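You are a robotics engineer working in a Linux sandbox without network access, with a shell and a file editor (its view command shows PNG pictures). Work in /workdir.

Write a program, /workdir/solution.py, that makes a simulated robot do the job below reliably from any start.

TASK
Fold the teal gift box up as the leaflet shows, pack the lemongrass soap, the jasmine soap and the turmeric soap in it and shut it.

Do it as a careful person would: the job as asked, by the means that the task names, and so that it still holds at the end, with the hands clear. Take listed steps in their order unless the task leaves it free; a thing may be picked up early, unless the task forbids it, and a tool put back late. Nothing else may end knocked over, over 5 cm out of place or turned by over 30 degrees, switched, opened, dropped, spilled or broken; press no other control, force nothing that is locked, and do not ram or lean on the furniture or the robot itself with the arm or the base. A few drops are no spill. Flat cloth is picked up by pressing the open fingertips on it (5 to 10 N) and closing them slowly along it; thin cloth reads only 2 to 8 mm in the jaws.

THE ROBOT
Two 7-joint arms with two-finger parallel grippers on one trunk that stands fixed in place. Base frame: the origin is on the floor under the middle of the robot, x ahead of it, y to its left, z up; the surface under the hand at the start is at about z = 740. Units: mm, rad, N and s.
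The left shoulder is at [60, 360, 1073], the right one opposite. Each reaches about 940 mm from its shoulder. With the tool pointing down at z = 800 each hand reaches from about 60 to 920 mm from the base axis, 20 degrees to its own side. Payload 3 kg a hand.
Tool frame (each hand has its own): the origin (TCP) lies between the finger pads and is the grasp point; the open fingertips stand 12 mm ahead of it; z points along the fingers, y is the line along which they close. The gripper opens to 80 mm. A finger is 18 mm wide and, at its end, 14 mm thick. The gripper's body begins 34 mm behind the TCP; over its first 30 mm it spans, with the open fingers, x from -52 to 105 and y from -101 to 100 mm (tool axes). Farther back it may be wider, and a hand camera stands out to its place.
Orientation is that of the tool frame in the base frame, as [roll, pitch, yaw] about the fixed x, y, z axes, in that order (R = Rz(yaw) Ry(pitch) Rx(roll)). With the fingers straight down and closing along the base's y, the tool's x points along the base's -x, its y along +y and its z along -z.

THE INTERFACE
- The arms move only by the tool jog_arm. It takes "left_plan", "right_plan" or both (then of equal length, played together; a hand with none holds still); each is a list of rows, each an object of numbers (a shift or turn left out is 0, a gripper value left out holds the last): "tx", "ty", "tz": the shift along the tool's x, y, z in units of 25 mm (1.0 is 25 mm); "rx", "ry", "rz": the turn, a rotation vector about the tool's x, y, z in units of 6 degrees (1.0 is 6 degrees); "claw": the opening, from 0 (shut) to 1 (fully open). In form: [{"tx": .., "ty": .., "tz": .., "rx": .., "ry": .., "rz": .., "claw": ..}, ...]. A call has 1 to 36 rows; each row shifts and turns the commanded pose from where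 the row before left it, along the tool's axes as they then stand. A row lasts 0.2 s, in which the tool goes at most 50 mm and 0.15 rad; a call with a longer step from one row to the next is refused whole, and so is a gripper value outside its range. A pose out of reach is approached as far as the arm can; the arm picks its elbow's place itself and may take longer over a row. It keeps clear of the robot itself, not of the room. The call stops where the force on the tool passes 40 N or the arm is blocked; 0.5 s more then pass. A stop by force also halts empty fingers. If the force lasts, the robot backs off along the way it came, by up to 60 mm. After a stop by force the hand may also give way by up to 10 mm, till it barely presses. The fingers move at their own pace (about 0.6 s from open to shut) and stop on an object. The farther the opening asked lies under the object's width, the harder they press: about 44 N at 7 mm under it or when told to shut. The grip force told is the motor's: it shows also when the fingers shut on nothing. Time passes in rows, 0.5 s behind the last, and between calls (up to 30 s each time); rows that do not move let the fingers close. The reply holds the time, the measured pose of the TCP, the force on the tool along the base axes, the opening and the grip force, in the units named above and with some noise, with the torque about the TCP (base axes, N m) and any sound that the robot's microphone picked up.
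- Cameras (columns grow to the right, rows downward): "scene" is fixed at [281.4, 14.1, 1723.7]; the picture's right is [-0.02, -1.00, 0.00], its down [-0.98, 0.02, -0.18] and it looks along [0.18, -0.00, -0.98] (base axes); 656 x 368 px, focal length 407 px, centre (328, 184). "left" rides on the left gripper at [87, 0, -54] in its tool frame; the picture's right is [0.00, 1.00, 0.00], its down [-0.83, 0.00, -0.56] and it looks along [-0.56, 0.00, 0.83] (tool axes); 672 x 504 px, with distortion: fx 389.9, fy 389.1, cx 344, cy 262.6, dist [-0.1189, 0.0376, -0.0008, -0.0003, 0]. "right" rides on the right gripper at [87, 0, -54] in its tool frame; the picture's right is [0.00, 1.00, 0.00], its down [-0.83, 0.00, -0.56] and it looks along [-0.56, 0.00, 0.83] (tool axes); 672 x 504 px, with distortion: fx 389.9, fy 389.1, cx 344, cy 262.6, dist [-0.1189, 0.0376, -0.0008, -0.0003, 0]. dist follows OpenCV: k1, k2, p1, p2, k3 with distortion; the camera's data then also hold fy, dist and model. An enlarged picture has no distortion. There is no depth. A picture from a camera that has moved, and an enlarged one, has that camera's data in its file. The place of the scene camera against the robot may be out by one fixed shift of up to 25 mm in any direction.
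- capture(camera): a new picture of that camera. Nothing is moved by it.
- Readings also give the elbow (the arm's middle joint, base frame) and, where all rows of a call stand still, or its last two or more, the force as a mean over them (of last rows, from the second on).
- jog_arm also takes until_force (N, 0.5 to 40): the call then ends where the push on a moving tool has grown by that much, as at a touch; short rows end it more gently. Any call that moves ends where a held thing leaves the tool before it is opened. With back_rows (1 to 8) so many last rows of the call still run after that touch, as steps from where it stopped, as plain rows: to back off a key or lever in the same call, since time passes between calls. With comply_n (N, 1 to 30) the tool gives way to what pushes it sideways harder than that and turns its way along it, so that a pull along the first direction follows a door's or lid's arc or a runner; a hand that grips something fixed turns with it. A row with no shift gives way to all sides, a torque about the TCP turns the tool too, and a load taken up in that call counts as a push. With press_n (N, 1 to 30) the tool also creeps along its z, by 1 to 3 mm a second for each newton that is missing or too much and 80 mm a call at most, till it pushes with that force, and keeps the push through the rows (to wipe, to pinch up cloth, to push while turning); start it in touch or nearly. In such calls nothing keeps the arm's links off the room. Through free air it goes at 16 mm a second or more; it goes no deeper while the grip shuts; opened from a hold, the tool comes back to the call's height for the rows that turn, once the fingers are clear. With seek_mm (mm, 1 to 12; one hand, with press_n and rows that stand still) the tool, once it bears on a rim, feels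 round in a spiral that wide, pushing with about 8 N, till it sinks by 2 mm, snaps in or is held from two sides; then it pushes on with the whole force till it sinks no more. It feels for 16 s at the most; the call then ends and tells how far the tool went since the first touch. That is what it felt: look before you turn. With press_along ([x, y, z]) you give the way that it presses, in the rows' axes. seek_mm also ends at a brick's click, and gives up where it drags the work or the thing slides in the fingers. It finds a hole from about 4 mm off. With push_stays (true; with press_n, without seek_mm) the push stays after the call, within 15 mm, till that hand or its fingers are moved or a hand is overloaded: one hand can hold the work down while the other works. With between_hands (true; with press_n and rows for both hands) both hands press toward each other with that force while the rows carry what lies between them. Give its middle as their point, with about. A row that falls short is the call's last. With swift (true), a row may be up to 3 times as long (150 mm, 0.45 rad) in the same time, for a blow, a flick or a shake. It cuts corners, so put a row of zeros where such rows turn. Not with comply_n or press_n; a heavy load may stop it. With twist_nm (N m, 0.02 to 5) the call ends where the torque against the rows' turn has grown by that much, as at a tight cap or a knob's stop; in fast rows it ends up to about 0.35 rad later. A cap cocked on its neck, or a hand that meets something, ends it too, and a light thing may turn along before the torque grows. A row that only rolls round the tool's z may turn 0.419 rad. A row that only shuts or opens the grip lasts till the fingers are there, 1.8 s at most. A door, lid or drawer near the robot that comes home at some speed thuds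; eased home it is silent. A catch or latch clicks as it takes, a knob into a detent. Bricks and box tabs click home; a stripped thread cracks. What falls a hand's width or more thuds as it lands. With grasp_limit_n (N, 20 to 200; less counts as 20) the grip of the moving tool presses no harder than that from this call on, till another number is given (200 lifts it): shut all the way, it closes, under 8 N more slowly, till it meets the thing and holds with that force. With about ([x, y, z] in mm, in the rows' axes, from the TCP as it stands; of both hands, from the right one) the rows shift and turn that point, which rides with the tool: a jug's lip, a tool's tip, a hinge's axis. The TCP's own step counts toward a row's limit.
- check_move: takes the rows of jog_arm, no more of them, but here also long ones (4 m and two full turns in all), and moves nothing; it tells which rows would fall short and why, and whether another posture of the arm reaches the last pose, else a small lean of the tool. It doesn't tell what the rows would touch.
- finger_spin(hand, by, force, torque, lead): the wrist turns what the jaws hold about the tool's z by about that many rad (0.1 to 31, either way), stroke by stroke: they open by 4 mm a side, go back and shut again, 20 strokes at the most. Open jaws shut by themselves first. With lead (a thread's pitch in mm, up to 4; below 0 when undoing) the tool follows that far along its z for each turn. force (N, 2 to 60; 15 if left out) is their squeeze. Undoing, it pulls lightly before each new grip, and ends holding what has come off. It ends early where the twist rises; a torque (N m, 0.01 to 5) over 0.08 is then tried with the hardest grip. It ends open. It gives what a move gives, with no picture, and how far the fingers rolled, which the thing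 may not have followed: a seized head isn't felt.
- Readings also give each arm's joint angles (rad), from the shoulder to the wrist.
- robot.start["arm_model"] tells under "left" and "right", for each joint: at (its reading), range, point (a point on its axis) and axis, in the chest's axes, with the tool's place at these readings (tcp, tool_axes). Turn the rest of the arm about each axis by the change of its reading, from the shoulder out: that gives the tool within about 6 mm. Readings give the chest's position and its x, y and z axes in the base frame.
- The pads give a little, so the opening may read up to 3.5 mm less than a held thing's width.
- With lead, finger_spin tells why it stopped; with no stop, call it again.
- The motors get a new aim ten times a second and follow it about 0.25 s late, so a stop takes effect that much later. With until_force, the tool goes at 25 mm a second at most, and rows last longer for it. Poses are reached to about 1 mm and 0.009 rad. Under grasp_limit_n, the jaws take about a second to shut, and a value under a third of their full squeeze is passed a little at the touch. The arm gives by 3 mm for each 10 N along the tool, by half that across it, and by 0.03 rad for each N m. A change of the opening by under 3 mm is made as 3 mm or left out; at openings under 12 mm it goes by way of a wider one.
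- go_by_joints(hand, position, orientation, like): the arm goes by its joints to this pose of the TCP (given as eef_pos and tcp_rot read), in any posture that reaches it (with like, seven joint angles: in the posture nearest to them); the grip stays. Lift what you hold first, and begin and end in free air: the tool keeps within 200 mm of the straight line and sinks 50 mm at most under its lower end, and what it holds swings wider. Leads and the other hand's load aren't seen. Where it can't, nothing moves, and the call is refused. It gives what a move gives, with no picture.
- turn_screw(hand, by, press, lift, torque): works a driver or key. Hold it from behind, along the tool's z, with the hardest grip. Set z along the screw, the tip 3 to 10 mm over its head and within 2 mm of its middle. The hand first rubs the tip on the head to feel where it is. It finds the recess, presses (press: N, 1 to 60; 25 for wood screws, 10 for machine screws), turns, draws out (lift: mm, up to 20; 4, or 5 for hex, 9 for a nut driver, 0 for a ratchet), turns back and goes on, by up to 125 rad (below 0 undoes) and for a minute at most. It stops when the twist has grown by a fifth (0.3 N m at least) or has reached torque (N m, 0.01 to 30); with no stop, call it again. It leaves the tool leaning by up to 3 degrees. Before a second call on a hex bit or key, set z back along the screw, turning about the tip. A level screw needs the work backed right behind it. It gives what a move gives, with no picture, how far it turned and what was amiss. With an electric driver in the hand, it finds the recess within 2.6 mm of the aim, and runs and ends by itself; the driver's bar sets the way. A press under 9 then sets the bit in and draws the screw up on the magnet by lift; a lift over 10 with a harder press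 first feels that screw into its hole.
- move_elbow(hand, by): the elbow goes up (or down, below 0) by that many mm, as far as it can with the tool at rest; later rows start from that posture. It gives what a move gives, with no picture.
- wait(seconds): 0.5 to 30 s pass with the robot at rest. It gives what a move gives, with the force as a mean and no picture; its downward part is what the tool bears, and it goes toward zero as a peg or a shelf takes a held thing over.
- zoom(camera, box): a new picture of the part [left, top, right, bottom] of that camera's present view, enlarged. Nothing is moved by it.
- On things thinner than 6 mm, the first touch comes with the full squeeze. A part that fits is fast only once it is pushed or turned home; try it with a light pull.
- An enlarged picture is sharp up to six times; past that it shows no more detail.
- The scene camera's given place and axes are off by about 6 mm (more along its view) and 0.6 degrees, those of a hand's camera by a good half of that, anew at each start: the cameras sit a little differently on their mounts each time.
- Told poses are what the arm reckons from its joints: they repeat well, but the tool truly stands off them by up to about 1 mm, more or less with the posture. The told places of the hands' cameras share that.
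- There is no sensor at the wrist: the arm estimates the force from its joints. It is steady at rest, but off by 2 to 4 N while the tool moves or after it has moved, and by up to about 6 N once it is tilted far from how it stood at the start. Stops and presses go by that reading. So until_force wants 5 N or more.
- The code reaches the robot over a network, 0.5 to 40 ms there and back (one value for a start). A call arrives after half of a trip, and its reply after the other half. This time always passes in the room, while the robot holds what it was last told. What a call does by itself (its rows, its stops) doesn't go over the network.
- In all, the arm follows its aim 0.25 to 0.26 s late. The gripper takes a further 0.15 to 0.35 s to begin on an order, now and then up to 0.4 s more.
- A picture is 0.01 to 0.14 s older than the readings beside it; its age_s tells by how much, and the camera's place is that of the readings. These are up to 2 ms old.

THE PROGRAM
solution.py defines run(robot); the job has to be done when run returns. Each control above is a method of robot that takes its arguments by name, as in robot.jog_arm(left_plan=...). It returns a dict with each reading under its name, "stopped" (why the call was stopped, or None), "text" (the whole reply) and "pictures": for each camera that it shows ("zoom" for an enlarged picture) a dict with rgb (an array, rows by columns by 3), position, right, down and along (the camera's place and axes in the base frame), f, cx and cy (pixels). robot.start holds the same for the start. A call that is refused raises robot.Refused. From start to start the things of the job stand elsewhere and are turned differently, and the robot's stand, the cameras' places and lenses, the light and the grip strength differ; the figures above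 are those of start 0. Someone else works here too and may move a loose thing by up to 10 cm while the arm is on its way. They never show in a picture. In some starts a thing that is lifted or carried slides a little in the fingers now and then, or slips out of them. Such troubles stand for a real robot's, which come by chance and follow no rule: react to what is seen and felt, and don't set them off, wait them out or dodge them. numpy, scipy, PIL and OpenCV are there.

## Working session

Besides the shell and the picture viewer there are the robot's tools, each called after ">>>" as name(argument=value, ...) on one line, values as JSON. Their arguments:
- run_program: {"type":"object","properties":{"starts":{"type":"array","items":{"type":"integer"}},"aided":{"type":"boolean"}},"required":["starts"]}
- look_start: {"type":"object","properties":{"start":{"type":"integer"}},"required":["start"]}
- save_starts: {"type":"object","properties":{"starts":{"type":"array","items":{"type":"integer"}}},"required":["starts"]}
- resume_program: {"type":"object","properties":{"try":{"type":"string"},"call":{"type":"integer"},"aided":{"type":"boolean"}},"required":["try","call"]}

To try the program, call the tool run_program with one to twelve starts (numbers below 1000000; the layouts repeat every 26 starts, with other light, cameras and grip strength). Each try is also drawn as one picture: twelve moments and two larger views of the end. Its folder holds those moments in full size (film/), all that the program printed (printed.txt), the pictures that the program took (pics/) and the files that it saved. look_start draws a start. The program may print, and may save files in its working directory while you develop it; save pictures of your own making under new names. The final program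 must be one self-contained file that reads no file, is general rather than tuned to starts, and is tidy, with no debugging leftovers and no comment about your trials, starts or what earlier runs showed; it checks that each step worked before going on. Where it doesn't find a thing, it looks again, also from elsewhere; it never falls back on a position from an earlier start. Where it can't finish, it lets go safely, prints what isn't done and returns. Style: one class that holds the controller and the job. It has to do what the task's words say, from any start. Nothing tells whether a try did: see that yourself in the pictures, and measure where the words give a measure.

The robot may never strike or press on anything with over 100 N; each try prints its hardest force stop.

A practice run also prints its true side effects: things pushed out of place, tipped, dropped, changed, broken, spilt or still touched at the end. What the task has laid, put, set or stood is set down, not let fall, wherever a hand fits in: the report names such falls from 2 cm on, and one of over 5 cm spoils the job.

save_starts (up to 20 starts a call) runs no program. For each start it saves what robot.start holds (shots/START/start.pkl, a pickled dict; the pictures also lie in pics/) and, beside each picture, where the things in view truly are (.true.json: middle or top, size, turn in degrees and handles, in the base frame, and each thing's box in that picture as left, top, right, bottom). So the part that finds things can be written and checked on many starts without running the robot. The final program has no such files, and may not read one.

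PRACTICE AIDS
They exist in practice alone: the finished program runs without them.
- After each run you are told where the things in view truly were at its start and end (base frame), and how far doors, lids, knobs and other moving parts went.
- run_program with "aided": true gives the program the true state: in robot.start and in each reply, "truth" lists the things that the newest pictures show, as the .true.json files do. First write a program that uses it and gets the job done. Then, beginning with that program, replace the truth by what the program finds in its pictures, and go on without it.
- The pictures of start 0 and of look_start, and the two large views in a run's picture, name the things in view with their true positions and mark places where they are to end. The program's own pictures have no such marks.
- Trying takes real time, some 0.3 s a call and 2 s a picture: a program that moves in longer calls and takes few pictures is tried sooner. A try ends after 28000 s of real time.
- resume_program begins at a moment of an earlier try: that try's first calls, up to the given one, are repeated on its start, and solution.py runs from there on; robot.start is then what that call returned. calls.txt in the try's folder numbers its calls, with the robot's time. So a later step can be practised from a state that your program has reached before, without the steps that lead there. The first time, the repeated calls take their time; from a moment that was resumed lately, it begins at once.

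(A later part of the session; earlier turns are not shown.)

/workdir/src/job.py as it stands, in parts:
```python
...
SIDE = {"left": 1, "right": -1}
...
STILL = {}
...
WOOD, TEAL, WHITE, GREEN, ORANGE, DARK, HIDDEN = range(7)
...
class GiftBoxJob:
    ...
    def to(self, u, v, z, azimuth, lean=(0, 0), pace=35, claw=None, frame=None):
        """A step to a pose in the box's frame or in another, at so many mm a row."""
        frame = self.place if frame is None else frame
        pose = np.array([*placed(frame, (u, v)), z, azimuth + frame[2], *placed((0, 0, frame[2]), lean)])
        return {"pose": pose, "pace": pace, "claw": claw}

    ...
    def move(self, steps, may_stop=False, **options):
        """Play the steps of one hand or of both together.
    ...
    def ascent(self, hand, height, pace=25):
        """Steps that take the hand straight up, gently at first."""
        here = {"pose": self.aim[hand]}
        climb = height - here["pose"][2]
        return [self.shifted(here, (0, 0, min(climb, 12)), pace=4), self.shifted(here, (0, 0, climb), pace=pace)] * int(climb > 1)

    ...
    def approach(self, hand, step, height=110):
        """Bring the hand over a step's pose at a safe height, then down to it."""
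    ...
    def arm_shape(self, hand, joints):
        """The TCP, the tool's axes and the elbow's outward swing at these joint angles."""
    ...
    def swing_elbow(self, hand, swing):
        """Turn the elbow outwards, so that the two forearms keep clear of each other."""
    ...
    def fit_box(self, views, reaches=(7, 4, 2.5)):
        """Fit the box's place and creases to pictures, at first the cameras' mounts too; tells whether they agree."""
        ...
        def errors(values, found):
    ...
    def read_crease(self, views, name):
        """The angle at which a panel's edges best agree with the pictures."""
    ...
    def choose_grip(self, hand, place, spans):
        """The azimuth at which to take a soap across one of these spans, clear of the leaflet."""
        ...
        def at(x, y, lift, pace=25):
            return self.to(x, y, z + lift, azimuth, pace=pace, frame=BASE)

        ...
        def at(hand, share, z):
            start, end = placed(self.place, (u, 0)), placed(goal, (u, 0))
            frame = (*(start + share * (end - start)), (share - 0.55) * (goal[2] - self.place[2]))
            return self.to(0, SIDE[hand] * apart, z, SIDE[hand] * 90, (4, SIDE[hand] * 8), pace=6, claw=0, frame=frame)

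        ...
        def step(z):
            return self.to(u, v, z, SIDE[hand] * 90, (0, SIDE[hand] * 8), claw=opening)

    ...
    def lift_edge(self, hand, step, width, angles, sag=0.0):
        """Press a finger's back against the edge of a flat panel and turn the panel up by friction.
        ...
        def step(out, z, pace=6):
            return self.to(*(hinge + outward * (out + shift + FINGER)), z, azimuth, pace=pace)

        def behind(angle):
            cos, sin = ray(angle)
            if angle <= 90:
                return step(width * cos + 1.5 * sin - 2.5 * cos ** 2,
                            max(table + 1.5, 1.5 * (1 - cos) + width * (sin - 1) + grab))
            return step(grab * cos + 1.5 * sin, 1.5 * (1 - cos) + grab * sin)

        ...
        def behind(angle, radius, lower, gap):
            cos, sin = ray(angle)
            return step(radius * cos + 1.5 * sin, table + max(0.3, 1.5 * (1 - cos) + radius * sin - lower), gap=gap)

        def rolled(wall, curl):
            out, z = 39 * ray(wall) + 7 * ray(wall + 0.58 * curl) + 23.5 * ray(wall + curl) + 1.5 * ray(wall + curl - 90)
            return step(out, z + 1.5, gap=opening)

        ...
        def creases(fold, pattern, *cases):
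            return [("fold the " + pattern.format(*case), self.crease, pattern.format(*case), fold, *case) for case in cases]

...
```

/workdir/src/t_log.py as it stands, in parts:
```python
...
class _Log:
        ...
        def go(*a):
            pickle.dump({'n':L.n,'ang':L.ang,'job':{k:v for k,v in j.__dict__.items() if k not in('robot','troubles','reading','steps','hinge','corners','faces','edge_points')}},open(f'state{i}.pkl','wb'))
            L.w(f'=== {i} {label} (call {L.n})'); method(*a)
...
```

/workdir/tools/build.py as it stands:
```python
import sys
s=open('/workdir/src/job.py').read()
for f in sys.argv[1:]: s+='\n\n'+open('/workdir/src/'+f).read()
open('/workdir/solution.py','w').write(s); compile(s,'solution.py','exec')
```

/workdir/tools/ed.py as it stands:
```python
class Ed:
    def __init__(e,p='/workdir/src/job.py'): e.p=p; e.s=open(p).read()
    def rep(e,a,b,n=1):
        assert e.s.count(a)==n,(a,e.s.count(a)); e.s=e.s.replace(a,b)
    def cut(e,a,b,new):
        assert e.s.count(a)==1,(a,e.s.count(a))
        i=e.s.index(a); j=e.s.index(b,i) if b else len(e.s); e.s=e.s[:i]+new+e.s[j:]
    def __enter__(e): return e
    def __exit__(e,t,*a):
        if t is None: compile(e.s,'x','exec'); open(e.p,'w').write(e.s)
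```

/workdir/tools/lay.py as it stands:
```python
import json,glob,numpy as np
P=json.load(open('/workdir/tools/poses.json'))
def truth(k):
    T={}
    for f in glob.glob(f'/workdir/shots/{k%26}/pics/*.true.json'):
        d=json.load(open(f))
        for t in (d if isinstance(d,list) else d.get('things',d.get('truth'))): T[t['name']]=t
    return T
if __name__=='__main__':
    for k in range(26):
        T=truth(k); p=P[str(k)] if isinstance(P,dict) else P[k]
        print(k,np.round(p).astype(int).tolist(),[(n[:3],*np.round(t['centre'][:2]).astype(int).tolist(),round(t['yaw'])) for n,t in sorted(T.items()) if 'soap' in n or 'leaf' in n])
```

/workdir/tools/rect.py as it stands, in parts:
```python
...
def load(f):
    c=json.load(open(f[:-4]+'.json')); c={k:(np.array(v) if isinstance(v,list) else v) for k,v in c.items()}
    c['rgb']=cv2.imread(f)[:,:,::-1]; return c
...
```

View /workdir/runs/061_start0/film/10_733s.png

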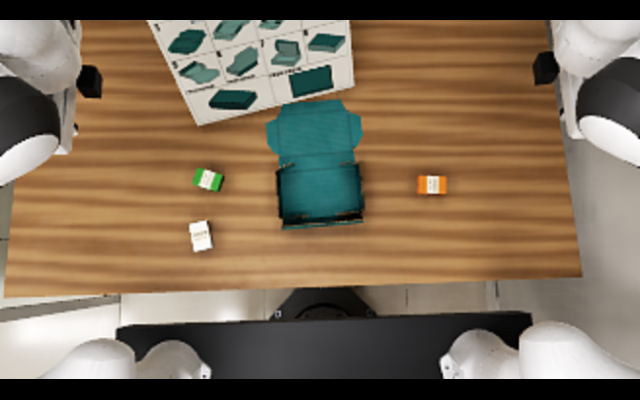

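```bash
cd /workdir && ls shots | head -40 | tr '\n' ' '; ls shots/0 shots/0/pics; cat tools/mont.py; ./py - <<'E'
from PIL import Image
import os
ks=sorted(int(k) for k in os.listdir('shots') if int(k)<26)
ims=[Image.open(f'shots/{k}/pics/000_scene.png').convert('RGB').resize((394,221)) for k in ks]
W=Image.new('RGB',(394*5,221*6))
for i,m in enumerate(ims): W.paste(m,(394*(i%5),221*(i//5)))
W.save('/tmp/scenes.png'); print(ks)
E
```

```text
0 1 10 11 12 13 14 15 16 17 18 19 2 20 21 22 23 24 25 3 4 5 6 7 8 9 shots/0:
pics
start.pkl

shots/0/pics:
000_left.json
000_left.png
000_left.true.json
000_right.json
000_right.png
000_right.true.json
000_scene.json
000_scene.png
000_scene.true.json
import sys,cv2,numpy as np
def mont(files,out,cols=3,scale=1.0):
    ims=[cv2.imread(f) for f in files]
    h=max(i.shape[0] for i in ims); w=max(i.shape[1] for i in ims)
    rows=(len(ims)+cols-1)//cols
    M=np.zeros((rows*h,cols*w,3),np.uint8)
    for k,i in enumerate(ims):
        r,c=divmod(k,cols); M[r*h:r*h+i.shape[0],c*w:c*w+i.shape[1]]=i
        cv2.putText(M,files[k][-28:],(c*w+4,r*h+16),cv2.FONT_HERSHEY_SIMPLEX,0.55,(0,0,255),2)
    if scale!=1: M=cv2.resize(M,None,fx=scale,fy=scale,interpolation=cv2.INTER_AREA if scale<1 else cv2.INTER_CUBIC)
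    cv2.imwrite(out,M)
if __name__=='__main__':
    mont(sys.argv[4:],sys.argv[1],int(sys.argv[2]),float(sys.argv[3]))
[0, 1, 2, 3, 4, 5, 6, 7, 8, 9, 10, 11, 12, 13, 14, 15, 16, 17, 18, 19, 20, 21, 22, 23, 24, 25]
```

View /tmp/scenes.png

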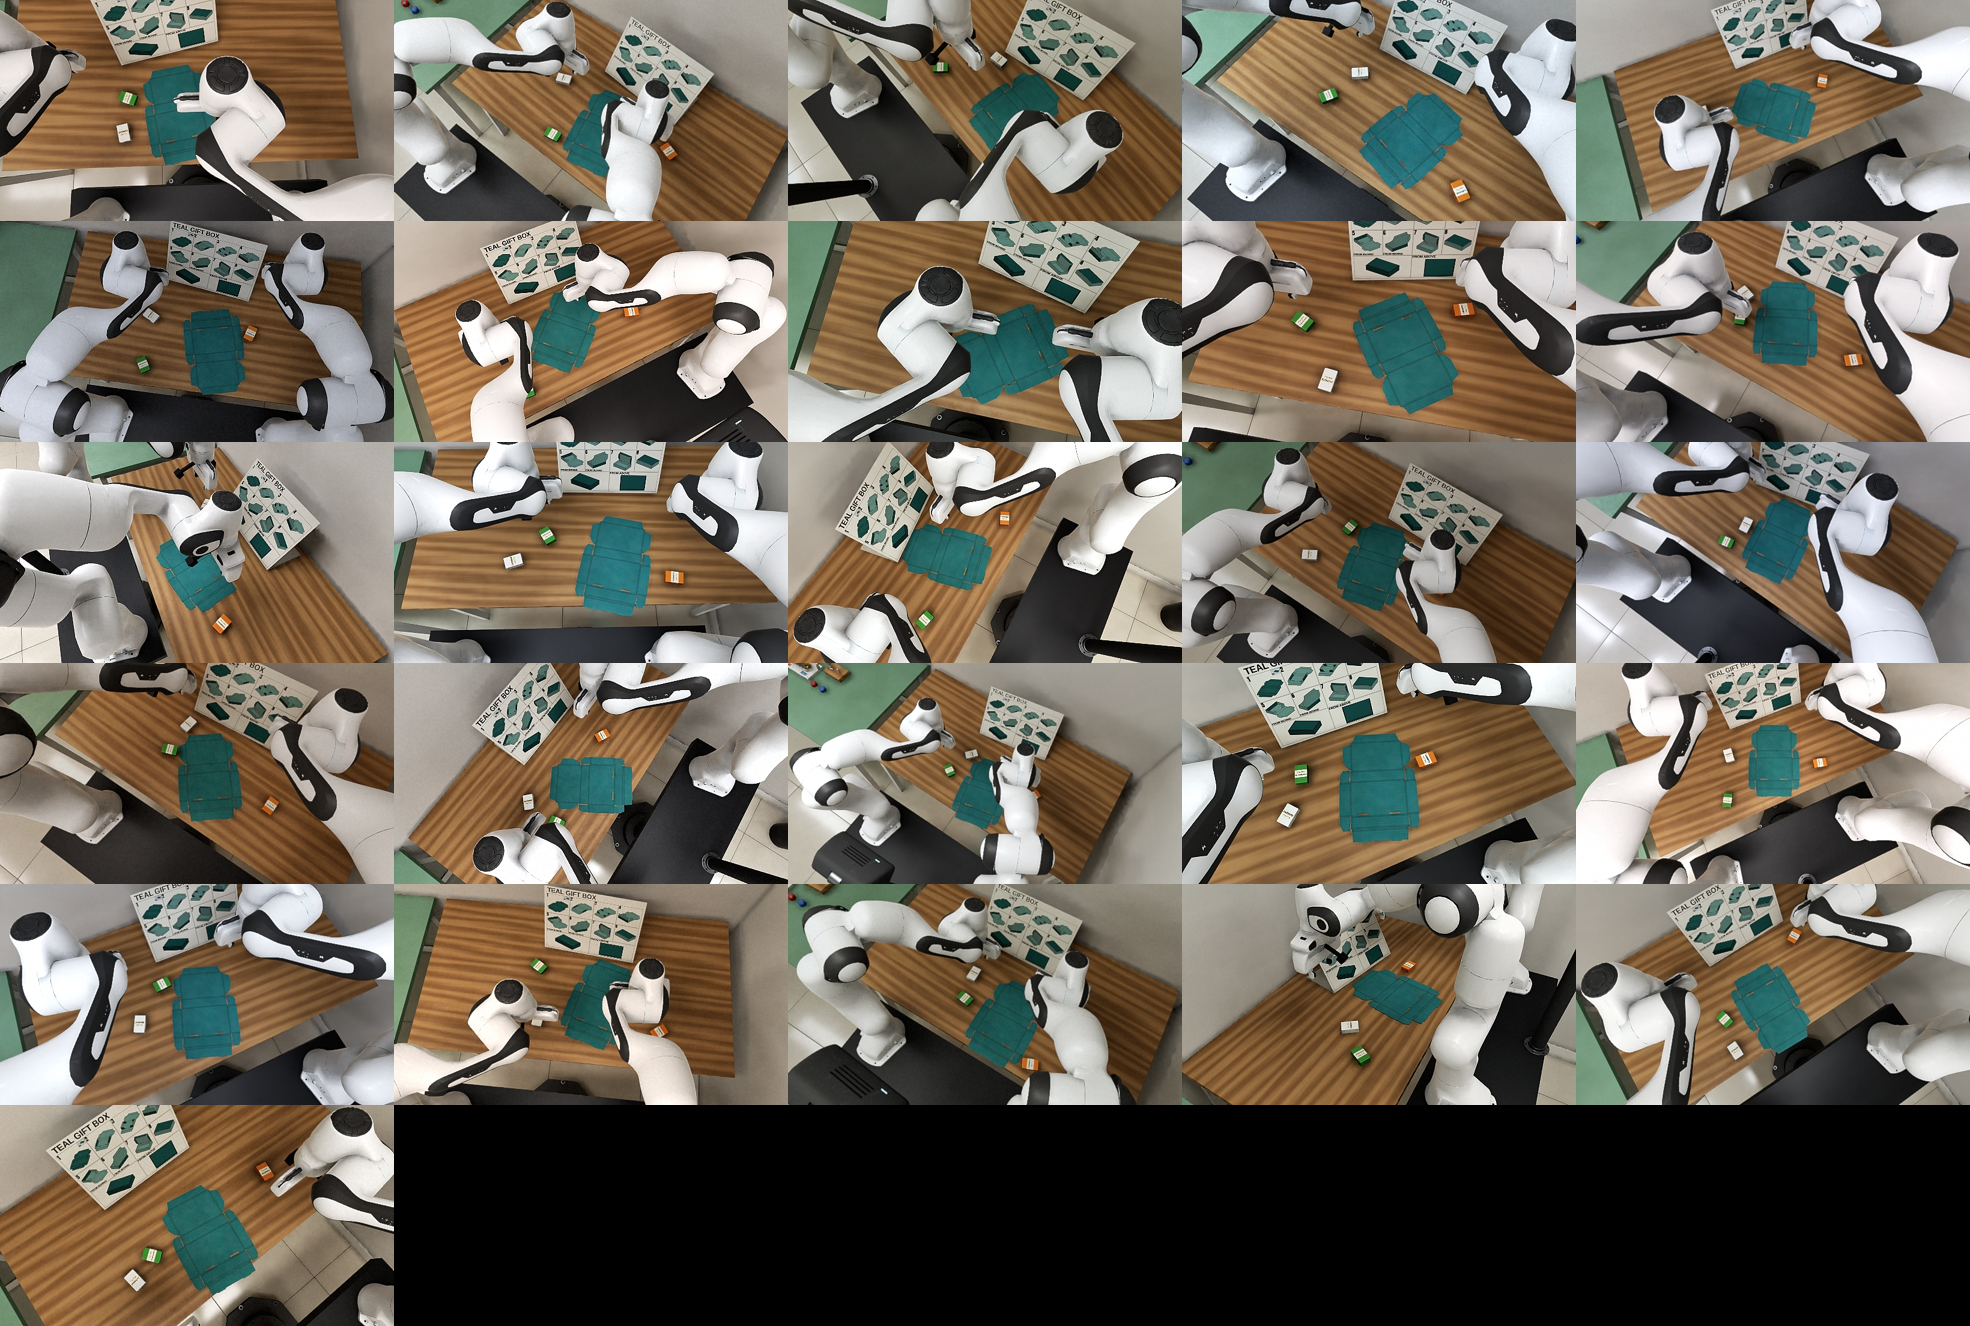

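```bash
cd /workdir && ./py - <<'E'
import pickle,numpy as np,cv2,json
for k in range(26):
    s=pickle.load(open(f'shots/{k}/start.pkl','rb')); v=s['pictures']['scene']
    im=cv2.GaussianBlur(v['rgb'].astype(np.float32),(0,0),1); c=np.log((im[...,::2]+3)/(im[...,1:2]+3))
    wood=(c[...,0]>0.22)&(c[...,1]<-0.35)&(c[...,0]<0.55)
    wood=cv2.morphologyEx(np.uint8(wood),cv2.MORPH_OPEN,np.ones((5,5)))
    r,cc=np.nonzero(wood); d=np.outer((cc-v['cx'])/v['f'],v['right'])+np.outer((r-v['cy'])/v['f'],v['down'])+v['along']
    p=np.array(v['position'])+d*((740-v['position'][2])/d[:,2])[:,None]
    p=p[(p[:,0]<1300)&(p[:,1]<1000)]
    print(k,np.percentile(p[:,1],[0.05,99.95]).round(),np.percentile(p[:,0],[0.05,99.95]).round(),s['left_elbow'],s['right_elbow'])
E
```

```text
0 [-619.  788.] [244. 977.] [101.0, 364.0, 1397.1] [63.0, -348.3, 1399.1]
1 [-735.  666.] [ 280. 1015.] [124.9, 330.1, 1392.1] [138.0, -335.2, 1388.9]
2 [-808.  434.] [241. 990.] [52.7, 349.1, 1399.1] [-12.8, -361.0, 1391.0]
3 [-612.  770.] [196. 924.] [129.1, 352.9, 1392.2] [153.9, -337.0, 1385.1]
4 [-730.  674.] [ 307. 1043.] [88.1, 348.0, 1398.0] [173.8, -333.0, 1378.2]
5 [-717.  670.] [197. 929.] [76.0, 350.2, 1399.0] [167.0, -346.1, 1381.1]
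6 [-623.  776.] [186. 928.] [-20.0, 361.8, 1389.9] [136.1, -303.8, 1386.1]
7 [-696.  582.] [230. 971.] [120.0, 317.0, 1391.0] [29.2, -355.0, 1397.9]
8 [-697.  555.] [ 286. 1027.] [48.9, 349.8, 1399.1] [151.0, -348.2, 1386.9]
9 [-664.  712.] [ 351. 1088.] [72.9, 348.0, 1399.0] [201.9, -324.0, 1365.1]
10 [-825.  583.] [211. 951.] [170.1, 285.1, 1371.1] [6.1, -353.0, 1395.0]
11 [-768.  614.] [256. 989.] [170.1, 306.9, 1376.0] [43.1, -356.1, 1399.1]
12 [-724.  648.] [ 294. 1042.] [130.9, 355.0, 1392.0] [132.0, -329.0, 1390.0]
13 [-640.  761.] [195. 990.] [32.0, 348.9, 1397.9] [152.9, -299.9, 1380.0]
14 [-679.  728.] [198. 939.] [136.1, 346.0, 1390.1] [166.0, -314.9, 1378.9]
15 [-654.  756.] [158. 914.] [146.1, 356.8, 1388.1] [189.1, -312.1, 1369.0]
16 [-715.  682.] [ 287. 1020.] [96.9, 352.9, 1396.9] [170.2, -333.9, 1378.9]
17 [-621.  797.] [ 280. 1025.] [3.0, 355.0, 1395.0] [150.9, -319.8, 1383.9]
18 [-733.  538.] [186. 935.] [68.2, 349.1, 1398.9] [161.0, -348.9, 1383.1]
19 [-771.  613.] [242. 975.] [227.1, 311.1, 1349.0] [77.1, -359.9, 1398.8]
20 [-777.  626.] [262. 998.] [118.1, 344.9, 1394.0] [94.1, -343.9, 1396.9]
21 [-784.  612.] [ 272. 1011.] [69.9, 340.1, 1399.0] [91.8, -354.0, 1398.1]
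22 [-692.  716.] [192. 935.] [115.0, 332.9, 1393.9] [79.9, -344.9, 1399.1]
23 [-690.  733.] [198. 953.] [124.2, 351.0, 1393.0] [128.9, -330.0, 1391.1]
24 [-738.  666.] [ 303. 1049.] [163.0, 341.0, 1382.2] [178.1, -348.7, 1377.0]
25 [-764.  641.] [ 436. 1179.] [14.9, 354.1, 1395.8] [146.1, -351.1, 1388.0]
```

```bash
cd /workdir && ./py - <<'E'
from ed import Ed
with Ed() as e:
    e.rep('''CREASES = {"side": (86, 4, 156, 170), "ear": (86, 7, 146, 162),''','''CREASES = {"side": (88, 4, 159, 172), "ear": (86, 14, 146, 148),''')
    e.rep('''    def stand_by(self, out=130):
        """Take both hands to where they wait, high beside the box, with their cameras on it."""
        frame = (*self.place[:2], 0)
        for hand in sorted(SIDE, key=lambda hand: -self.aim[hand][2]):
            self.approach(hand, self.to(30, SIDE[hand] * out, 180, SIDE[hand] * 90, claw=80, frame=frame))
            self.swing_elbow(hand, 50)
''','''    def raise_elbow(self, hand):
        """Bring the elbow up, where it meets no wall when the hand goes outwards."""
        if self.arm_shape(hand, self.reading[hand + "_joint angles"])[2] > 20:
            self.reading = self.robot.move_elbow(hand=hand, by=300)

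    def stand_by(self, out=130):
        """Take both hands to where they wait, high beside the box, with their cameras on it."""
        frame = (*self.place[:2], 0)
        for hand in sorted(SIDE, key=lambda hand: -self.aim[hand][2]):
            self.approach(hand, self.to(30, SIDE[hand] * out, 180, SIDE[hand] * 90, claw=80, frame=frame))
            if out < 150:
                self.swing_elbow(hand, 50)
''')
    e.rep('''        self.move({hand: self.ascent(hand, 250, 35) for hand in ys})
''','''        self.move({hand: self.ascent(hand, 250, 35) for hand in ys})
        for hand in ys:
            self.raise_elbow(hand)
''')
    e.rep('''            azimuth, span = self.choose_grip(hand, before, spans)
''','''            azimuth, span = self.choose_grip(hand, before, spans)
            self.raise_elbow(hand)
''')
    e.rep('range(280, 561, 20)','range(280, 501, 20)')
    e.rep('''        def errors(values, found):''','''        def errors(values, found, scale):''')
    e.rep('''                parts.append((((points - eye) @ camera) * planes).sum(1))
''','''                miss = (((points - eye) @ camera) * planes).sum(1)
                parts.append(scale * np.sign(miss) * np.sqrt(np.log1p((miss / scale) ** 2)))
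''')
    e.rep('''args=(found,), loss="cauchy", f_scale=reach / 3, max_nfev=12).x''','''args=(found, reach / 3), max_nfev=15).x''')
    e.rep('''        worth[[TEAL, WOOD]] = 1, -1
''','''        worth[[TEAL, WOOD, WHITE]] = 1, -1, -0.7
''')
    e.rep('''        for find in (self.fit_box, self.find_box):
            found = find(views)
            for name in creases:
                self.read_crease(views, name)
            if self.fit_box(views) if creases else found:
                return True
            self.place, self.angle = place, dict(angle)
        return False
''','''        guesses = [{name: guess} for name in creases[:1] for guess in (50, 0, 90)]
        for find, guess in [(self.fit_box, {})] + [(self.find_box, guess) for guess in [{}] + guesses]:
            self.angle.update(guess)
            found = find(views)
            for name in creases:
                self.read_crease(views, name)
            if self.fit_box(views) if creases else found:
                return True
            self.place, self.angle = place, dict(angle)
        return False
''')
    e.rep('''        table, _ = self.lift_edge(hand, step, 85.5, [*range(2, 20, 2), *range(20, 57, 3)], sag=1 / 15)
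        self.go(hand, *(behind(angle, min(92, 79 + 0.7 * (56 - angle)), 6, 0) for angle in range(52, 9, -6)),
                step(92.5, table + 7, gap=opening), STILL, STILL)
''','''        flat = self.angle["front wall"] < 10
        table, _ = self.lift_edge(hand, step, 85.5, [*range(2, 20, 2), *range(20, 57, 3)] * flat, sag=1 / 15)
        self.go(hand, *[behind(angle, min(92, 79 + 0.7 * (56 - angle)), 6, 0) for angle in range(52, 9, -6)] * flat,
                step(92.5, table + 7, gap=opening), STILL, STILL)
''')
    e.rep('''        self.go(hand, rolled(86, 90), at(-54.5, 40, 3), at(-51.5, 28, 3), at(-49.5, 15, 3), at(-49, 8, 2), at(-49, 4.6, 1), STILL)
''','''        self.go(hand, rolled(86, 90), at(-54.5, 40, 3), at(-51.5, 28, 3), at(-49.5, 15, 3), at(-49, 8, 2), until_force=25)
        self.go(hand, at(-49, 4.6, 1), STILL)
''')
E
sed -i 's/s{j.arm_shape(h,r\[h+._joint angles.\])\[2\]:.0f} "/s{j.arm_shape(h,r[h+'"'"'_joint angles'"'"'])[2]:.0f}y{abs(r[h+'"'"'_elbow'"'"'][1]):.0f} "/' src/t_log.py; grep -n "_elbow" src/t_log.py | cut -c1-80
cat > src/t_opt.py <<'E'
LAST=2
E
./py tools/build.py t_log.py t_opt.py && ./py tools/lay.py | cut -c1-200 | head -30
```

```text
46:                        p=j.pose(h); o+=f"{h[0].upper()}{_f([*within(j.place,
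0 [400, 65, 10] [('jas', 374, 290, -78), ('lem', 513, 276, 161), ('tur', 471, -196, 174)]
1 [489, -67, 12] [('jas', 631, 248, 22), ('lem', 382, 108, -171), ('tur', 620, -338, 160)]
2 [455, -158, -3] [('jas', 608, 71, -171), ('lem', 378, 214, -130), ('tur', 564, -378, 135)]
3 [385, -37, -16] [('jas', 547, 276, 37), ('lea', 799, 70, -90), ('lem', 389, 320, -123), ('tur', 344, -287, 143)]
4 [491, -46, 49] [('jas', 633, 313, -93), ('lea', 894, -121, -89), ('lem', 496, 284, -172), ('tur', 558, -288, 55)]
5 [438, -41, -167] [('jas', 514, 263, -29), ('lea', 777, 6, -99), ('lem', 280, 259, -59), ('tur', 488, -206, 71)]
6 [446, 114, -47] [('jas', 401, 323, 118), ('lem', 296, 347, -95), ('tur', 407, -227, 160)]
7 [489, -127, 124] [('lem', 544, 174, -31), ('tur', 449, -439, -73)]
8 [553, -82, -147] [('jas', 368, 118, 83), ('lem', 549, 249, 154), ('tur', 680, -288, 15)]
9 [592, 47, 24] [('jas', 662, 285, -22), ('lem', 552, 245, 109), ('tur', 599, -249, 34)]
10 [419, -248, 100] [('jas', 622, 115, 132), ('tur', 404, -482, 111)]
11 [360, -174, -13] [('jas', 415, 214, 18), ('lem', 522, 87, -58), ('tur', 339, -400, -8)]
12 [514, -57, 14] [('jas', 645, 323, -120), ('lem', 485, 247, -11), ('tur', 412, -336, -154)]
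13 [440, 145, 14] [('jas', 362, 428, 30), ('lea', 802, 16, -92), ('lem', 572, 351, -97), ('tur', 551, -146, -90)]
14 [411, 28, 9] [('jas', 425, 207, -81), ('lea', 765, 110, -77), ('lem', 305, 237, -168), ('tur', 452, -254, -45)]
15 [379, 36, 37] [('jas', 568, 270, 80), ('lea', 759, 90, -87), ('lem', 419, 272, 20), ('tur', 445, -225, 85)]
16 [435, -24, 31] [('jas', 671, 235, -135), ('lea', 891, -106, -91), ('lem', 508, 238, -82), ('tur', 566, -230, -28)]
17 [421, -2, 12] [('jas', 617, 192, -131), ('lem', 464, 238, -31), ('tur', 590, -236, 65)]
18 [414, -62, -20] [('jas', 471, 240, -139), ('lea', 814, -15, -91), ('lem', 593, 157, 75), ('tur', 476, -271, 177)]
19 [417, -84, -24] [('jas', 579, 105, -97), ('lea', 804, -170, -92), ('lem', 365, 200, 61), ('tur', 347, -315, -15)]
20 [411, -29, -20] [('jas', 507, 219, -115), ('lea', 835, -151, -91), ('lem', 629, 75, 4), ('tur', 613, -371, -60)]
21 [518, -179, -16] [('jas', 465, 70, -96), ('lem', 706, 102, -33), ('tur', 452, -456, -145)]
22 [331, -62, 1] [('jas', 498, 189, -88), ('lea', 786, 66, -90), ('lem', 368, 156, 172), ('tur', 258, -241, 23)]
23 [390, -9, -9] [('jas', 497, 265, 127), ('lea', 737, -106, -100), ('lem', 386, 365, -115), ('tur', 468, -222, -10)]
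24 [502, -13, 177] [('jas', 378, 224, -88), ('lea', 872, -81, -89), ('lem', 520, 193, -78), ('tur', 679, -290, 27)]
25 [573, -23, -9] [('jas', 658, 277, 98), ('lem', 693, 177, 128), ('tur', 687, -366, 80)]
```

>>> run_program(starts=[5,8,10,22,25], aided=true)

```text
start 5: the program ran to its end; ended at 395 s after 202 calls; force stops 0; side effects: none; picture: runs/062_start5/film.png
truly, at the start (base frame, mm): teal gift box middle [438.0, -41.0, 741.0], turned 103.0 degrees; lemongrass soap middle [280.0, 259.0, 752.0], turned -59.0 degrees; teal gift box inside top [436.0, -41.0, 743.0], turned 103.0 degrees; jasmine soap middle [514.0, 263.0, 752.0], turned -29.0 degrees; turmeric soap middle [488.0, -206.0, 752.0], turned 71.0 degrees; teal gift box left front ear middle [545.0, -135.0, 741.0], turned to 0.0 degrees (shut 90.0, open 0.0); teal gift box left side middle [465.0, -154.0, 741.0], turned to 0.0 degrees (shut 90.0, open 0.0); teal gift box right front ear middle [492.0, 91.0, 741.0], turned to 0.0 degrees (shut 90.0, open 0.0); leaflet middle [777.0, 6.0, 873.0], turned -99.0 degrees; teal gift box left back ear middle [386.0, -172.0, 741.0], turned to 0.0 degrees (shut 90.0, open 0.0); teal gift box right side middle [412.0, 72.0, 741.0], turned to 0.0 degrees (shut 90.0, open 0.0); teal gift box inner wall middle [561.0, -12.0, 741.0], turned to 0.0 degrees (shut 90.0, open 0.0); teal gift box wall top middle [539.0, -17.0, 741.0], turned to -0.0 degrees (shut 90.0, open 0.0); teal gift box front wall middle [517.0, -22.0, 741.0], turned to -0.0 degrees (shut 90.0, open 0.0); teal gift box right back ear middle [333.0, 54.0, 741.0], turned to 0.0 degrees (shut 90.0, open 0.0); teal gift box left lid wing middle [307.0, -181.0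, 741.0], turned to 0.0 degrees (shut 90.0, open 0.0)
truly, at the end (base frame, mm): teal gift box middle [383.0, 27.0, 742.0], turned -121.0 degrees; lemongrass soap middle [280.0, 259.0, 752.0], turned -59.0 degrees; teal gift box inside top [385.0, 26.0, 743.0], turned -121.0 degrees; jasmine soap middle [514.0, 263.0, 752.0], turned -29.0 degrees; turmeric soap middle [490.0, -298.0, 752.0], turned 71.0 degrees; teal gift box right back ear middle [393.0, -114.0, 742.0], turned to 0.1 degrees (shut 90.0, open 0.0); teal gift box left side middle [443.0, 127.0, 742.0], turned to 0.1 degrees (shut 90.0, open 0.0); teal gift box back wall middle [453.0, -15.0, 742.0], turned to -0.0 degrees (shut 90.0, open 0.0); teal gift box right lid wing middle [466.0, -146.0, 742.0], turned to 0.1 degrees (shut 90.0, open 0.0); teal gift box front wall middle [314.0, 69.0, 742.0], turned to 0.0 degrees (shut 90.0, open 0.0); teal gift box left front ear middle [372.0, 169.0, 742.0], turned to 0.0 degrees (shut 90.0, open 0.0); teal gift box lid middle [519.0, -54.0, 741.0], turned to 0.0 degrees (shut 90.0, open 0.0); teal gift box wall top middle [294.0, 80.0, 742.0], turned to -0.0 degrees (shut 90.0, open 0.0); teal gift box right side middle [324.0, -73.0, 742.0], turned to 0.1 degrees (shut 90.0, open 0.0); teal gift box left back ear middle [512.0, 85.0, 742.0], turned to 0.1 degrees (shut 90.0, open 0.0); teal gift box inner wall middle [275.0, 92.0, 742.0], turned to -0.0 degrees (shut 90.0, open 0.0)
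truly, parts that move: teal gift box left front ear turns from 90 (shut) to 0 (open) degrees: 0 at the start, 0 to 0 on the way, 0 at the end; teal gift box left side turns from 90 (shut) to 0 (open) degrees: 0 at the start, 0 to 0.1 on the way, 0.1 at the end; teal gift box right front ear turns from 90 (shut) to 0 (open) degrees: 0 at the start, 0 to 0 on the way, 0 at the end; teal gift box left back ear turns from 90 (shut) to 0 (open) degrees: 0 at the start, 0 to 0.1 on the way, 0.1 at the end; teal gift box right side turns from 90 (shut) to 0 (open) degrees: 0 at the start, 0 to 0.1 on the way, 0.1 at the end; teal gift box inner wall turns from 90 (shut) to 0 (open) degrees: 0 at the start, 0 to 0 on the way, -0 at the end; teal gift box wall top turns from 90 (shut) to 0 (open) degrees: -0 at the start, -0 to -0 on the way, -0 at the end; teal gift box front wall turns from 90 (shut) to 0 (open) degrees: -0 at the start, -0 to -0 on the way, 0 at the end
While arranging things: stopped in row 1 (left hand): the arm was blocked (hand on something outside); the commanded pose is now the measured one
While arranging things: stopped in row 1 (left hand): the arm was blocked (hand on something outside); the commanded pose is now the measured one
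While arranging things: the right hand finds no footing
While arranging things: the right hand finds no footing
While arranging things: stopped in row 1 (left hand): the arm was blocked (hand on something outside); the commanded pose is now the measured one
While arranging things: stopped in row 17 (left hand): the arm was blocked (hand on something outside); the commanded pose is now the measured one
Giving up: the box cannot be brought to where it is worked on. Not done: make room for the work; fold the left side; fold the right side
202 calls LFE0 LS0 RFE0 LBE0 RS0 IW-0 WT-0 FW0 RBE0 LW0 BW-0 LID0 RW0 FL0

start 8: the program ran to its end; ended at 387 s after 190 calls; force stops 0; side effects: none; picture: runs/062_start8/film.png
truly, at the start (base frame, mm): teal gift box middle [554.0, -82.0, 741.0], turned 123.0 degrees; lemongrass soap middle [549.0, 249.0, 752.0], turned 154.0 degrees; teal gift box inside top [552.0, -83.0, 743.0], turned 123.0 degrees; jasmine soap middle [368.0, 118.0, 752.0], turned 83.0 degrees; turmeric soap middle [680.0, -288.0, 752.0], turned 15.0 degrees; teal gift box left back ear middle [549.0, -223.0, 741.0], turned to 0.0 degrees (shut 90.0, open 0.0); teal gift box left side middle [616.0, -180.0, 741.0], turned to 0.0 degrees (shut 90.0, open 0.0); teal gift box left lid wing middle [477.0, -258.0, 741.0], turned to 0.0 degrees (shut 90.0, open 0.0); teal gift box left front ear middle [686.0, -135.0, 741.0], turned to 0.0 degrees (shut 90.0, open 0.0); teal gift box back wall middle [485.0, -126.0, 741.0], turned to -0.0 degrees (shut 90.0, open 0.0); teal gift box lid middle [421.0, -168.0, 741.0], turned to -0.0 degrees (shut 90.0, open 0.0); teal gift box right front ear middle [560.0, 60.0, 741.0], turned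 to 0.0 degrees (shut 90.0, open 0.0); teal gift box lid flap middle [361.0, -206.0, 741.0], turned to 0.0 degrees (shut 90.0, open 0.0); teal gift box front wall middle [622.0, -38.0, 741.0], turned to -0.0 degrees (shut 90.0, open 0.0); teal gift box wall top middle [641.0, -26.0, 741.0], turned to -0.0 degrees (shut 90.0, open 0.0); teal gift box right side middle [491.0, 15.0, 741.0], turned to 0.0 degrees (shut 90.0, open 0.0)
truly, at the end (base frame, mm): teal gift box middle [476.0, 0.0, 742.0], turned -89.0 degrees; lemongrass soap middle [436.0, 281.0, 752.0], turned 153.0 degrees; teal gift box inside top [478.0, 0.0, 743.0], turned -89.0 degrees; jasmine soap middle [373.0, 400.0, 752.0], turned 82.0 degrees; turmeric soap middle [434.0, -357.0, 752.0], turned 15.0 degrees; teal gift box right side middle [477.0, -98.0, 761.0], turned to 87.1 degrees (shut 90.0, open 0.0); teal gift box left side middle [475.0, 97.0, 761.0], turned to 87.0 degrees (shut 90.0, open 0.0); teal gift box left back ear middle [554.0, 104.0, 761.0], turned to -14.5 degrees (shut 90.0, open 0.0); teal gift box right back ear middle [557.0, -103.0, 761.0], turned to -15.0 degrees (shut 90.0, open 0.0); teal gift box right front ear middle [395.0, -105.0, 761.0], turned to -15.0 degrees (shut 90.0, open 0.0); teal gift box left front ear middle [393.0, 102.0, 761.0], turned to -14.5 degrees (shut 90.0, open 0.0); teal gift box left lid wing middle [634.0, 108.0, 742.0], turned to 0.2 degrees (shut 90.0, open 0.0); teal gift box right lid wing middle [637.0, -105.0, 742.0], turned to 0.2 degrees (shut 90.0, open 0.0); teal gift box back wall middle [557.0, 1.0, 742.0], turned to -0.0 degrees (shut 90.0, open 0.0); teal gift box front wall middle [395.0, -1.0, 742.0], turned to 0.1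 degrees (shut 90.0, open 0.0); teal gift box lid middle [633.0, 1.0, 742.0], turned to 0.0 degrees (shut 90.0, open 0.0)
truly, parts that move: teal gift box left back ear turns from 90 (shut) to 0 (open) degrees: 0 at the start, -31.7 to 0.1 on the way, -14.5 at the end; teal gift box left side turns from 90 (shut) to 0 (open) degrees: 0 at the start, 0 to 147.3 on the way, 87 at the end; teal gift box left lid wing turns from 90 (shut) to 0 (open) degrees: 0 at the start, 0 to 0.2 on the way, 0.2 at the end; teal gift box left front ear turns from 90 (shut) to 0 (open) degrees: 0 at the start, -31.8 to 0 on the way, -14.5 at the end; teal gift box back wall turns from 90 (shut) to 0 (open) degrees: -0 at the start, -0 to 0.1 on the way, -0 at the end; teal gift box lid turns from 90 (shut) to 0 (open) degrees: -0 at the start, -0.1 to 0.1 on the way, 0 at the end; teal gift box right front ear turns from 90 (shut) to 0 (open) degrees: 0 at the start, -32.7 to 0.1 on the way, -15 at the end; teal gift box lid flap turns from 90 (shut) to 0 (open) degrees: 0 at the start, 0 to 0.1 on the way, 0.1 at the end
While arranging things: a soap has slipped or met something
The box is folded, packed and shut.
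190 calls LBE-14 LS87 LW0 LFE-14 BW-0 LID0 RFE-15 FL0 FW0 WT-0 RS87 RBE-15 RW0 IW-0

start 10: the program ran to its end; ended at 345 s after 218 calls; force stops 1, the hardest at 40 N; side effects: none; picture: runs/062_start10/film.png
truly, at the start (base frame, mm): teal gift box middle [419.0, -248.0, 741.0], turned 10.0 degrees; teal gift box inside top [419.0, -247.0, 743.0], turned 10.0 degrees; jasmine soap middle [622.0, 115.0, 752.0], turned 132.0 degrees; turmeric soap middle [404.0, -482.0, 752.0], turned 111.0 degrees; teal gift box front wall middle [434.0, -328.0, 741.0], turned to -0.0 degrees (shut 90.0, open 0.0); teal gift box wall top middle [438.0, -351.0, 741.0], turned to -0.0 degrees (shut 90.0, open 0.0); teal gift box inner wall middle [442.0, -373.0, 741.0], turned to 0.0 degrees (shut 90.0, open 0.0); teal gift box right front ear middle [548.0, -308.0, 741.0], turned to 0.0 degrees (shut 90.0, open 0.0); teal gift box left front ear middle [320.0, -350.0, 741.0], turned to 0.0 degrees (shut 90.0, open 0.0); teal gift box right side middle [533.0, -227.0, 741.0], turned to 0.0 degrees (shut 90.0, open 0.0); teal gift box left side middle [305.0, -269.0, 741.0], turned to 0.0 degrees (shut 90.0, open 0.0); teal gift box right lid wing middle [495.0, -72.0, 741.0], turned to 0.0 degrees (shut 90.0, open 0.0); teal gift box back wall middle [404.0, -168.0, 741.0], turned to -0.0 degrees (shut 90.0, open 0.0); teal gift box right back ear middle [519.0, -148.0, 741.0], turned to 0.0 degrees (shut 90.0, open 0.0); teal gift box left back ear middle [291.0, -190.0, 741.0], turned to 0.0 degrees (shut 90.0, open 0.0); teal gift box lid flap middle [378.0, -23.0, 741.0], turned to 0.0 degrees (shut 90.0, open 0.0)
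truly, at the end (base frame, mm): teal gift box middle [442.0, -22.0, 742.0], turned -80.0 degrees; lemongrass soap middle [336.0, 281.0, 752.0], turned -135.0 degrees; teal gift box inside top [443.0, -22.0, 743.0], turned -80.0 degrees; jasmine soap middle [336.0, 421.0, 752.0], turned 132.0 degrees; turmeric soap middle [404.0, -482.0, 752.0], turned 111.0 degrees; leaflet middle [798.0, -140.0, 873.0], turned -89.0 degrees; teal gift box right lid wing middle [618.0, -97.0, 742.0], turned to 0.2 degrees (shut 90.0, open 0.0); teal gift box left lid wing middle [580.0, 111.0, 742.0], turned to 0.2 degrees (shut 90.0, open 0.0); teal gift box right back ear middle [542.0, -121.0, 742.0], turned to 0.1 degrees (shut 90.0, open 0.0); teal gift box lid flap middle [667.0, 20.0, 742.0], turned to 0.0 degrees (shut 90.0, open 0.0)
truly, parts that move: teal gift box front wall turns from 90 (shut) to 0 (open) degrees: -0 at the start, -0 to -0 on the way, 0 at the end; teal gift box wall top turns from 90 (shut) to 0 (open) degrees: -0 at the start, -0 to -0 on the way, -0 at the end; teal gift box inner wall turns from 90 (shut) to 0 (open) degrees: 0 at the start, 0 to 0 on the way, -0 at the end; teal gift box right front ear turns from 90 (shut) to 0 (open) degrees: 0 at the start, 0 to 0 on the way, 0 at the end; teal gift box left front ear turns from 90 (shut) to 0 (open) degrees: 0 at the start, 0 to 0 on the way, 0 at the end; teal gift box right side turns from 90 (shut) to 0 (open) degrees: 0 at the start, 0 to 0.1 on the way, 0.1 at the end; teal gift box left side turns from 90 (shut) to 0 (open) degrees: 0 at the start, 0 to 0.1 on the way, 0.1 at the end; teal gift box right lid wing turns from 90 (shut) to 0 (open) degrees: 0 at the start, 0 to 0.2 on the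 way, 0.2 at the end
While arranging things: stopped in row 18 (left hand): the force on the tool passed its limit at 40 N (the readings are from after the stop); the commanded pose is now the measured one
While arranging things: the box cannot be found
While arranging things: the box cannot be found
While arranging things: the box cannot be found
While arranging things: the box cannot be found
While arranging things: the box cannot be found
Giving up: the box cannot be brought to where it is worked on. Not done: make room for the work; fold the left side; fold the right side
218 calls FW0 WT-0 IW-0 RFE0 LFE0 RS0 LS0 RW0 BW0 RBE0 LBE0 FL0 LID-0 LW0

start 22: the program ran to its end; ended at 189 s after 149 calls; force stops 0; side effects: none; picture: runs/062_start22/film.png
truly, at the start (base frame, mm): teal gift box middle [331.0, -62.0, 741.0], turned -89.0 degrees; lemongrass soap middle [368.0, 156.0, 752.0], turned 172.0 degrees; teal gift box inside top [333.0, -62.0, 743.0], turned -89.0 degrees; jasmine soap middle [498.0, 189.0, 752.0], turned -88.0 degrees; turmeric soap middle [258.0, -241.0, 752.0], turned 23.0 degrees; teal gift box right lid wing middle [493.0, -166.0, 741.0], turned to 0.0 degrees (shut 90.0, open 0.0); teal gift box right back ear middle [414.0, -177.0, 741.0], turned to 0.0 degrees (shut 90.0, open 0.0); teal gift box left lid wing middle [489.0, 47.0, 741.0], turned to 0.0 degrees (shut 90.0, open 0.0); teal gift box left back ear middle [410.0, 55.0, 741.0], turned to 0.0 degrees (shut 90.0, open 0.0); teal gift box lid middle [488.0, -60.0, 741.0], turned to -0.0 degrees (shut 90.0, open 0.0); teal gift box right side middle [333.0, -178.0, 741.0], turned to 0.0 degrees (shut 90.0, open 0.0); teal gift box back wall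 middle [412.0, -61.0, 741.0], turned to -0.0 degrees (shut 90.0, open 0.0); teal gift box lid flap middle [560.0, -58.0, 741.0], turned to 0.0 degrees (shut 90.0, open 0.0); teal gift box left side middle [329.0, 54.0, 741.0], turned to 0.0 degrees (shut 90.0, open 0.0); teal gift box right front ear middle [251.0, -179.0, 741.0], turned to 0.0 degrees (shut 90.0, open 0.0); leaflet middle [786.0, 66.0, 873.0], turned -90.0 degrees
truly, at the end (base frame, mm): teal gift box middle [331.0, -62.0, 741.0], turned -89.0 degrees; lemongrass soap middle [368.0, 156.0, 752.0], turned 172.0 degrees; teal gift box inside top [333.0, -62.0, 743.0], turned -89.0 degrees; jasmine soap middle [498.0, 189.0, 752.0], turned -88.0 degrees; turmeric soap middle [258.0, -241.0, 752.0], turned 23.0 degrees; leaflet middle [786.0, 66.0, 873.0], turned -90.0 degrees; teal gift box lid flap middle [560.0, -58.0, 741.0], turned to 0.0 degrees (shut 90.0, open 0.0); teal gift box right lid wing middle [493.0, -166.0, 741.0], turned to 0.0 degrees (shut 90.0, open 0.0)
truly, parts that move: teal gift box right lid wing turns from 90 (shut) to 0 (open) degrees: 0 at the start, 0 to 0 on the way, 0 at the end; teal gift box right back ear turns from 90 (shut) to 0 (open) degrees: 0 at the start, 0 to 0 on the way, 0 at the end; teal gift box left lid wing turns from 90 (shut) to 0 (open) degrees: 0 at the start, 0 to 0 on the way, 0 at the end; teal gift box left back ear turns from 90 (shut) to 0 (open) degrees: 0 at the start, 0 to 0 on the way, 0 at the end; teal gift box lid turns from 90 (shut) to 0 (open) degrees: -0 at the start, -0 to -0 on the way, -0 at the end; teal gift box right side turns from 90 (shut) to 0 (open) degrees: 0 at the start, 0 to 0 on the way, 0 at the end; teal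 gift box back wall turns from 90 (shut) to 0 (open) degrees: -0 at the start, -0 to -0 on the way, -0 at the end; teal gift box lid flap turns from 90 (shut) to 0 (open) degrees: 0 at the start, 0 to 0 on the way, 0 at the end
While arranging things: the box cannot be found
While arranging things: the box cannot be found
While arranging things: the box cannot be found
While arranging things: the box cannot be found
While arranging things: the box cannot be found
While arranging things: the box cannot be found
Giving up: the box cannot be brought to where it is worked on. Not done: make room for the work; fold the left side; fold the right side
149 calls RW0 RBE0 LW0 LBE0 LID-0 RS0 BW-0 FL0 LS0 RFE0 FW-0 WT-0 LFE0 IW-0

start 25: the program ran to its end; ended at 209 s after 103 calls; force stops 0; side effects: none; picture: runs/062_start25/film.png
truly, at the start (base frame, mm): teal gift box middle [573.0, -23.0, 741.0], turned -99.0 degrees; lemongrass soap middle [693.0, 177.0, 752.0], turned 128.0 degrees; teal gift box inside top [574.0, -23.0, 743.0], turned -99.0 degrees; jasmine soap middle [658.0, 277.0, 752.0], turned 98.0 degrees; turmeric soap middle [687.0, -366.0, 752.0], turned 80.0 degrees; teal gift box right back ear middle [634.0, -150.0, 741.0], turned to 0.0 degrees (shut 90.0, open 0.0); teal gift box right side middle [555.0, -138.0, 741.0], turned to 0.0 degrees (shut 90.0, open 0.0); teal gift box right lid wing middle [714.0, -153.0, 741.0], turned to 0.0 degrees (shut 90.0, open 0.0); teal gift box right front ear middle [473.0, -125.0, 741.0], turned to 0.0 degrees (shut 90.0, open 0.0); teal gift box left front ear middle [509.0, 104.0, 741.0], turned to 0.0 degrees (shut 90.0, open 0.0); teal gift box left side middle [591.0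, 92.0, 741.0], turned to 0.0 degrees (shut 90.0, open 0.0); teal gift box back wall middle [653.0, -36.0, 741.0], turned to -0.0 degrees (shut 90.0, open 0.0); teal gift box inner wall middle [448.0, -3.0, 741.0], turned to -0.0 degrees (shut 90.0, open 0.0); teal gift box wall top middle [470.0, -7.0, 741.0], turned to -0.0 degrees (shut 90.0, open 0.0); teal gift box lid middle [728.0, -47.0, 741.0], turned to -0.0 degrees (shut 90.0, open 0.0); teal gift box front wall middle [492.0, -10.0, 741.0], turned to -0.0 degrees (shut 90.0, open 0.0)
truly, at the end (base frame, mm): teal gift box middle [629.0, 3.0, 742.0], turned -89.0 degrees; lemongrass soap middle [788.0, 278.0, 752.0], turned 128.0 degrees; teal gift box inside top [630.0, 3.0, 743.0], turned -89.0 degrees; jasmine soap middle [658.0, 277.0, 752.0], turned 98.0 degrees; turmeric soap middle [687.0, -366.0, 752.0], turned 80.0 degrees; teal gift box right side middle [630.0, -95.0, 761.0], turned to 86.5 degrees (shut 90.0, open 0.0); teal gift box left side middle [627.0, 101.0, 761.0], turned to 86.1 degrees (shut 90.0, open 0.0); teal gift box left back ear middle [707.0, 107.0, 760.0], turned to -12.2 degrees (shut 90.0, open 0.0); teal gift box right back ear middle [710.0, -98.0, 760.0], turned to -12.9 degrees (shut 90.0, open 0.0); teal gift box right front ear middle [549.0, -102.0, 761.0], turned to -12.9 degrees (shut 90.0, open 0.0); teal gift box left front ear middle [545.0, 104.0, 761.0], turned to -12.2 degrees (shut 90.0, open 0.0); teal gift box left lid wing middle [787.0, 112.0, 742.0], turned to 0.9 degrees (shut 90.0, open 0.0); teal gift box right lid wing middle [790.0, -101.0, 742.0], turned to 0.7 degrees (shut 90.0, open 0.0); teal gift box back wall middle [710.0, 4.0, 741.0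], turned to -0.0 degrees (shut 90.0, open 0.0); teal gift box front wall middle [547.0, 1.0, 742.0], turned to 0.1 degrees (shut 90.0, open 0.0); teal gift box lid middle [786.0, 5.0, 742.0], turned to 0.1 degrees (shut 90.0, open 0.0)
truly, parts that move: teal gift box right back ear turns from 90 (shut) to 0 (open) degrees: 0 at the start, -27.9 to 0 on the way, -12.9 at the end; teal gift box right side turns from 90 (shut) to 0 (open) degrees: 0 at the start, 0 to 146.3 on the way, 86.5 at the end; teal gift box right lid wing turns from 90 (shut) to 0 (open) degrees: 0 at the start, 0 to 0.7 on the way, 0.7 at the end; teal gift box right front ear turns from 90 (shut) to 0 (open) degrees: 0 at the start, -27.9 to 0 on the way, -12.9 at the end; teal gift box left front ear turns from 90 (shut) to 0 (open) degrees: 0 at the start, -27.4 to 0 on the way, -12.2 at the end; teal gift box left side turns from 90 (shut) to 0 (open) degrees: 0 at the start, 0 to 145.7 on the way, 86.1 at the end; teal gift box back wall turns from 90 (shut) to 0 (open) degrees: -0 at the start, -0 to -0 on the way, -0 at the end; teal gift box inner wall turns from 90 (shut) to 0 (open) degrees: -0 at the start, -0 to -0 on the way, -0 at the end
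The box is folded, packed and shut.
103 calls RBE-13 RS86 RW1 RFE-13 LFE-12 LS86 BW-0 IW-0 WT-0 LID0 FW0 LBE-12 LW1 FL-0
```

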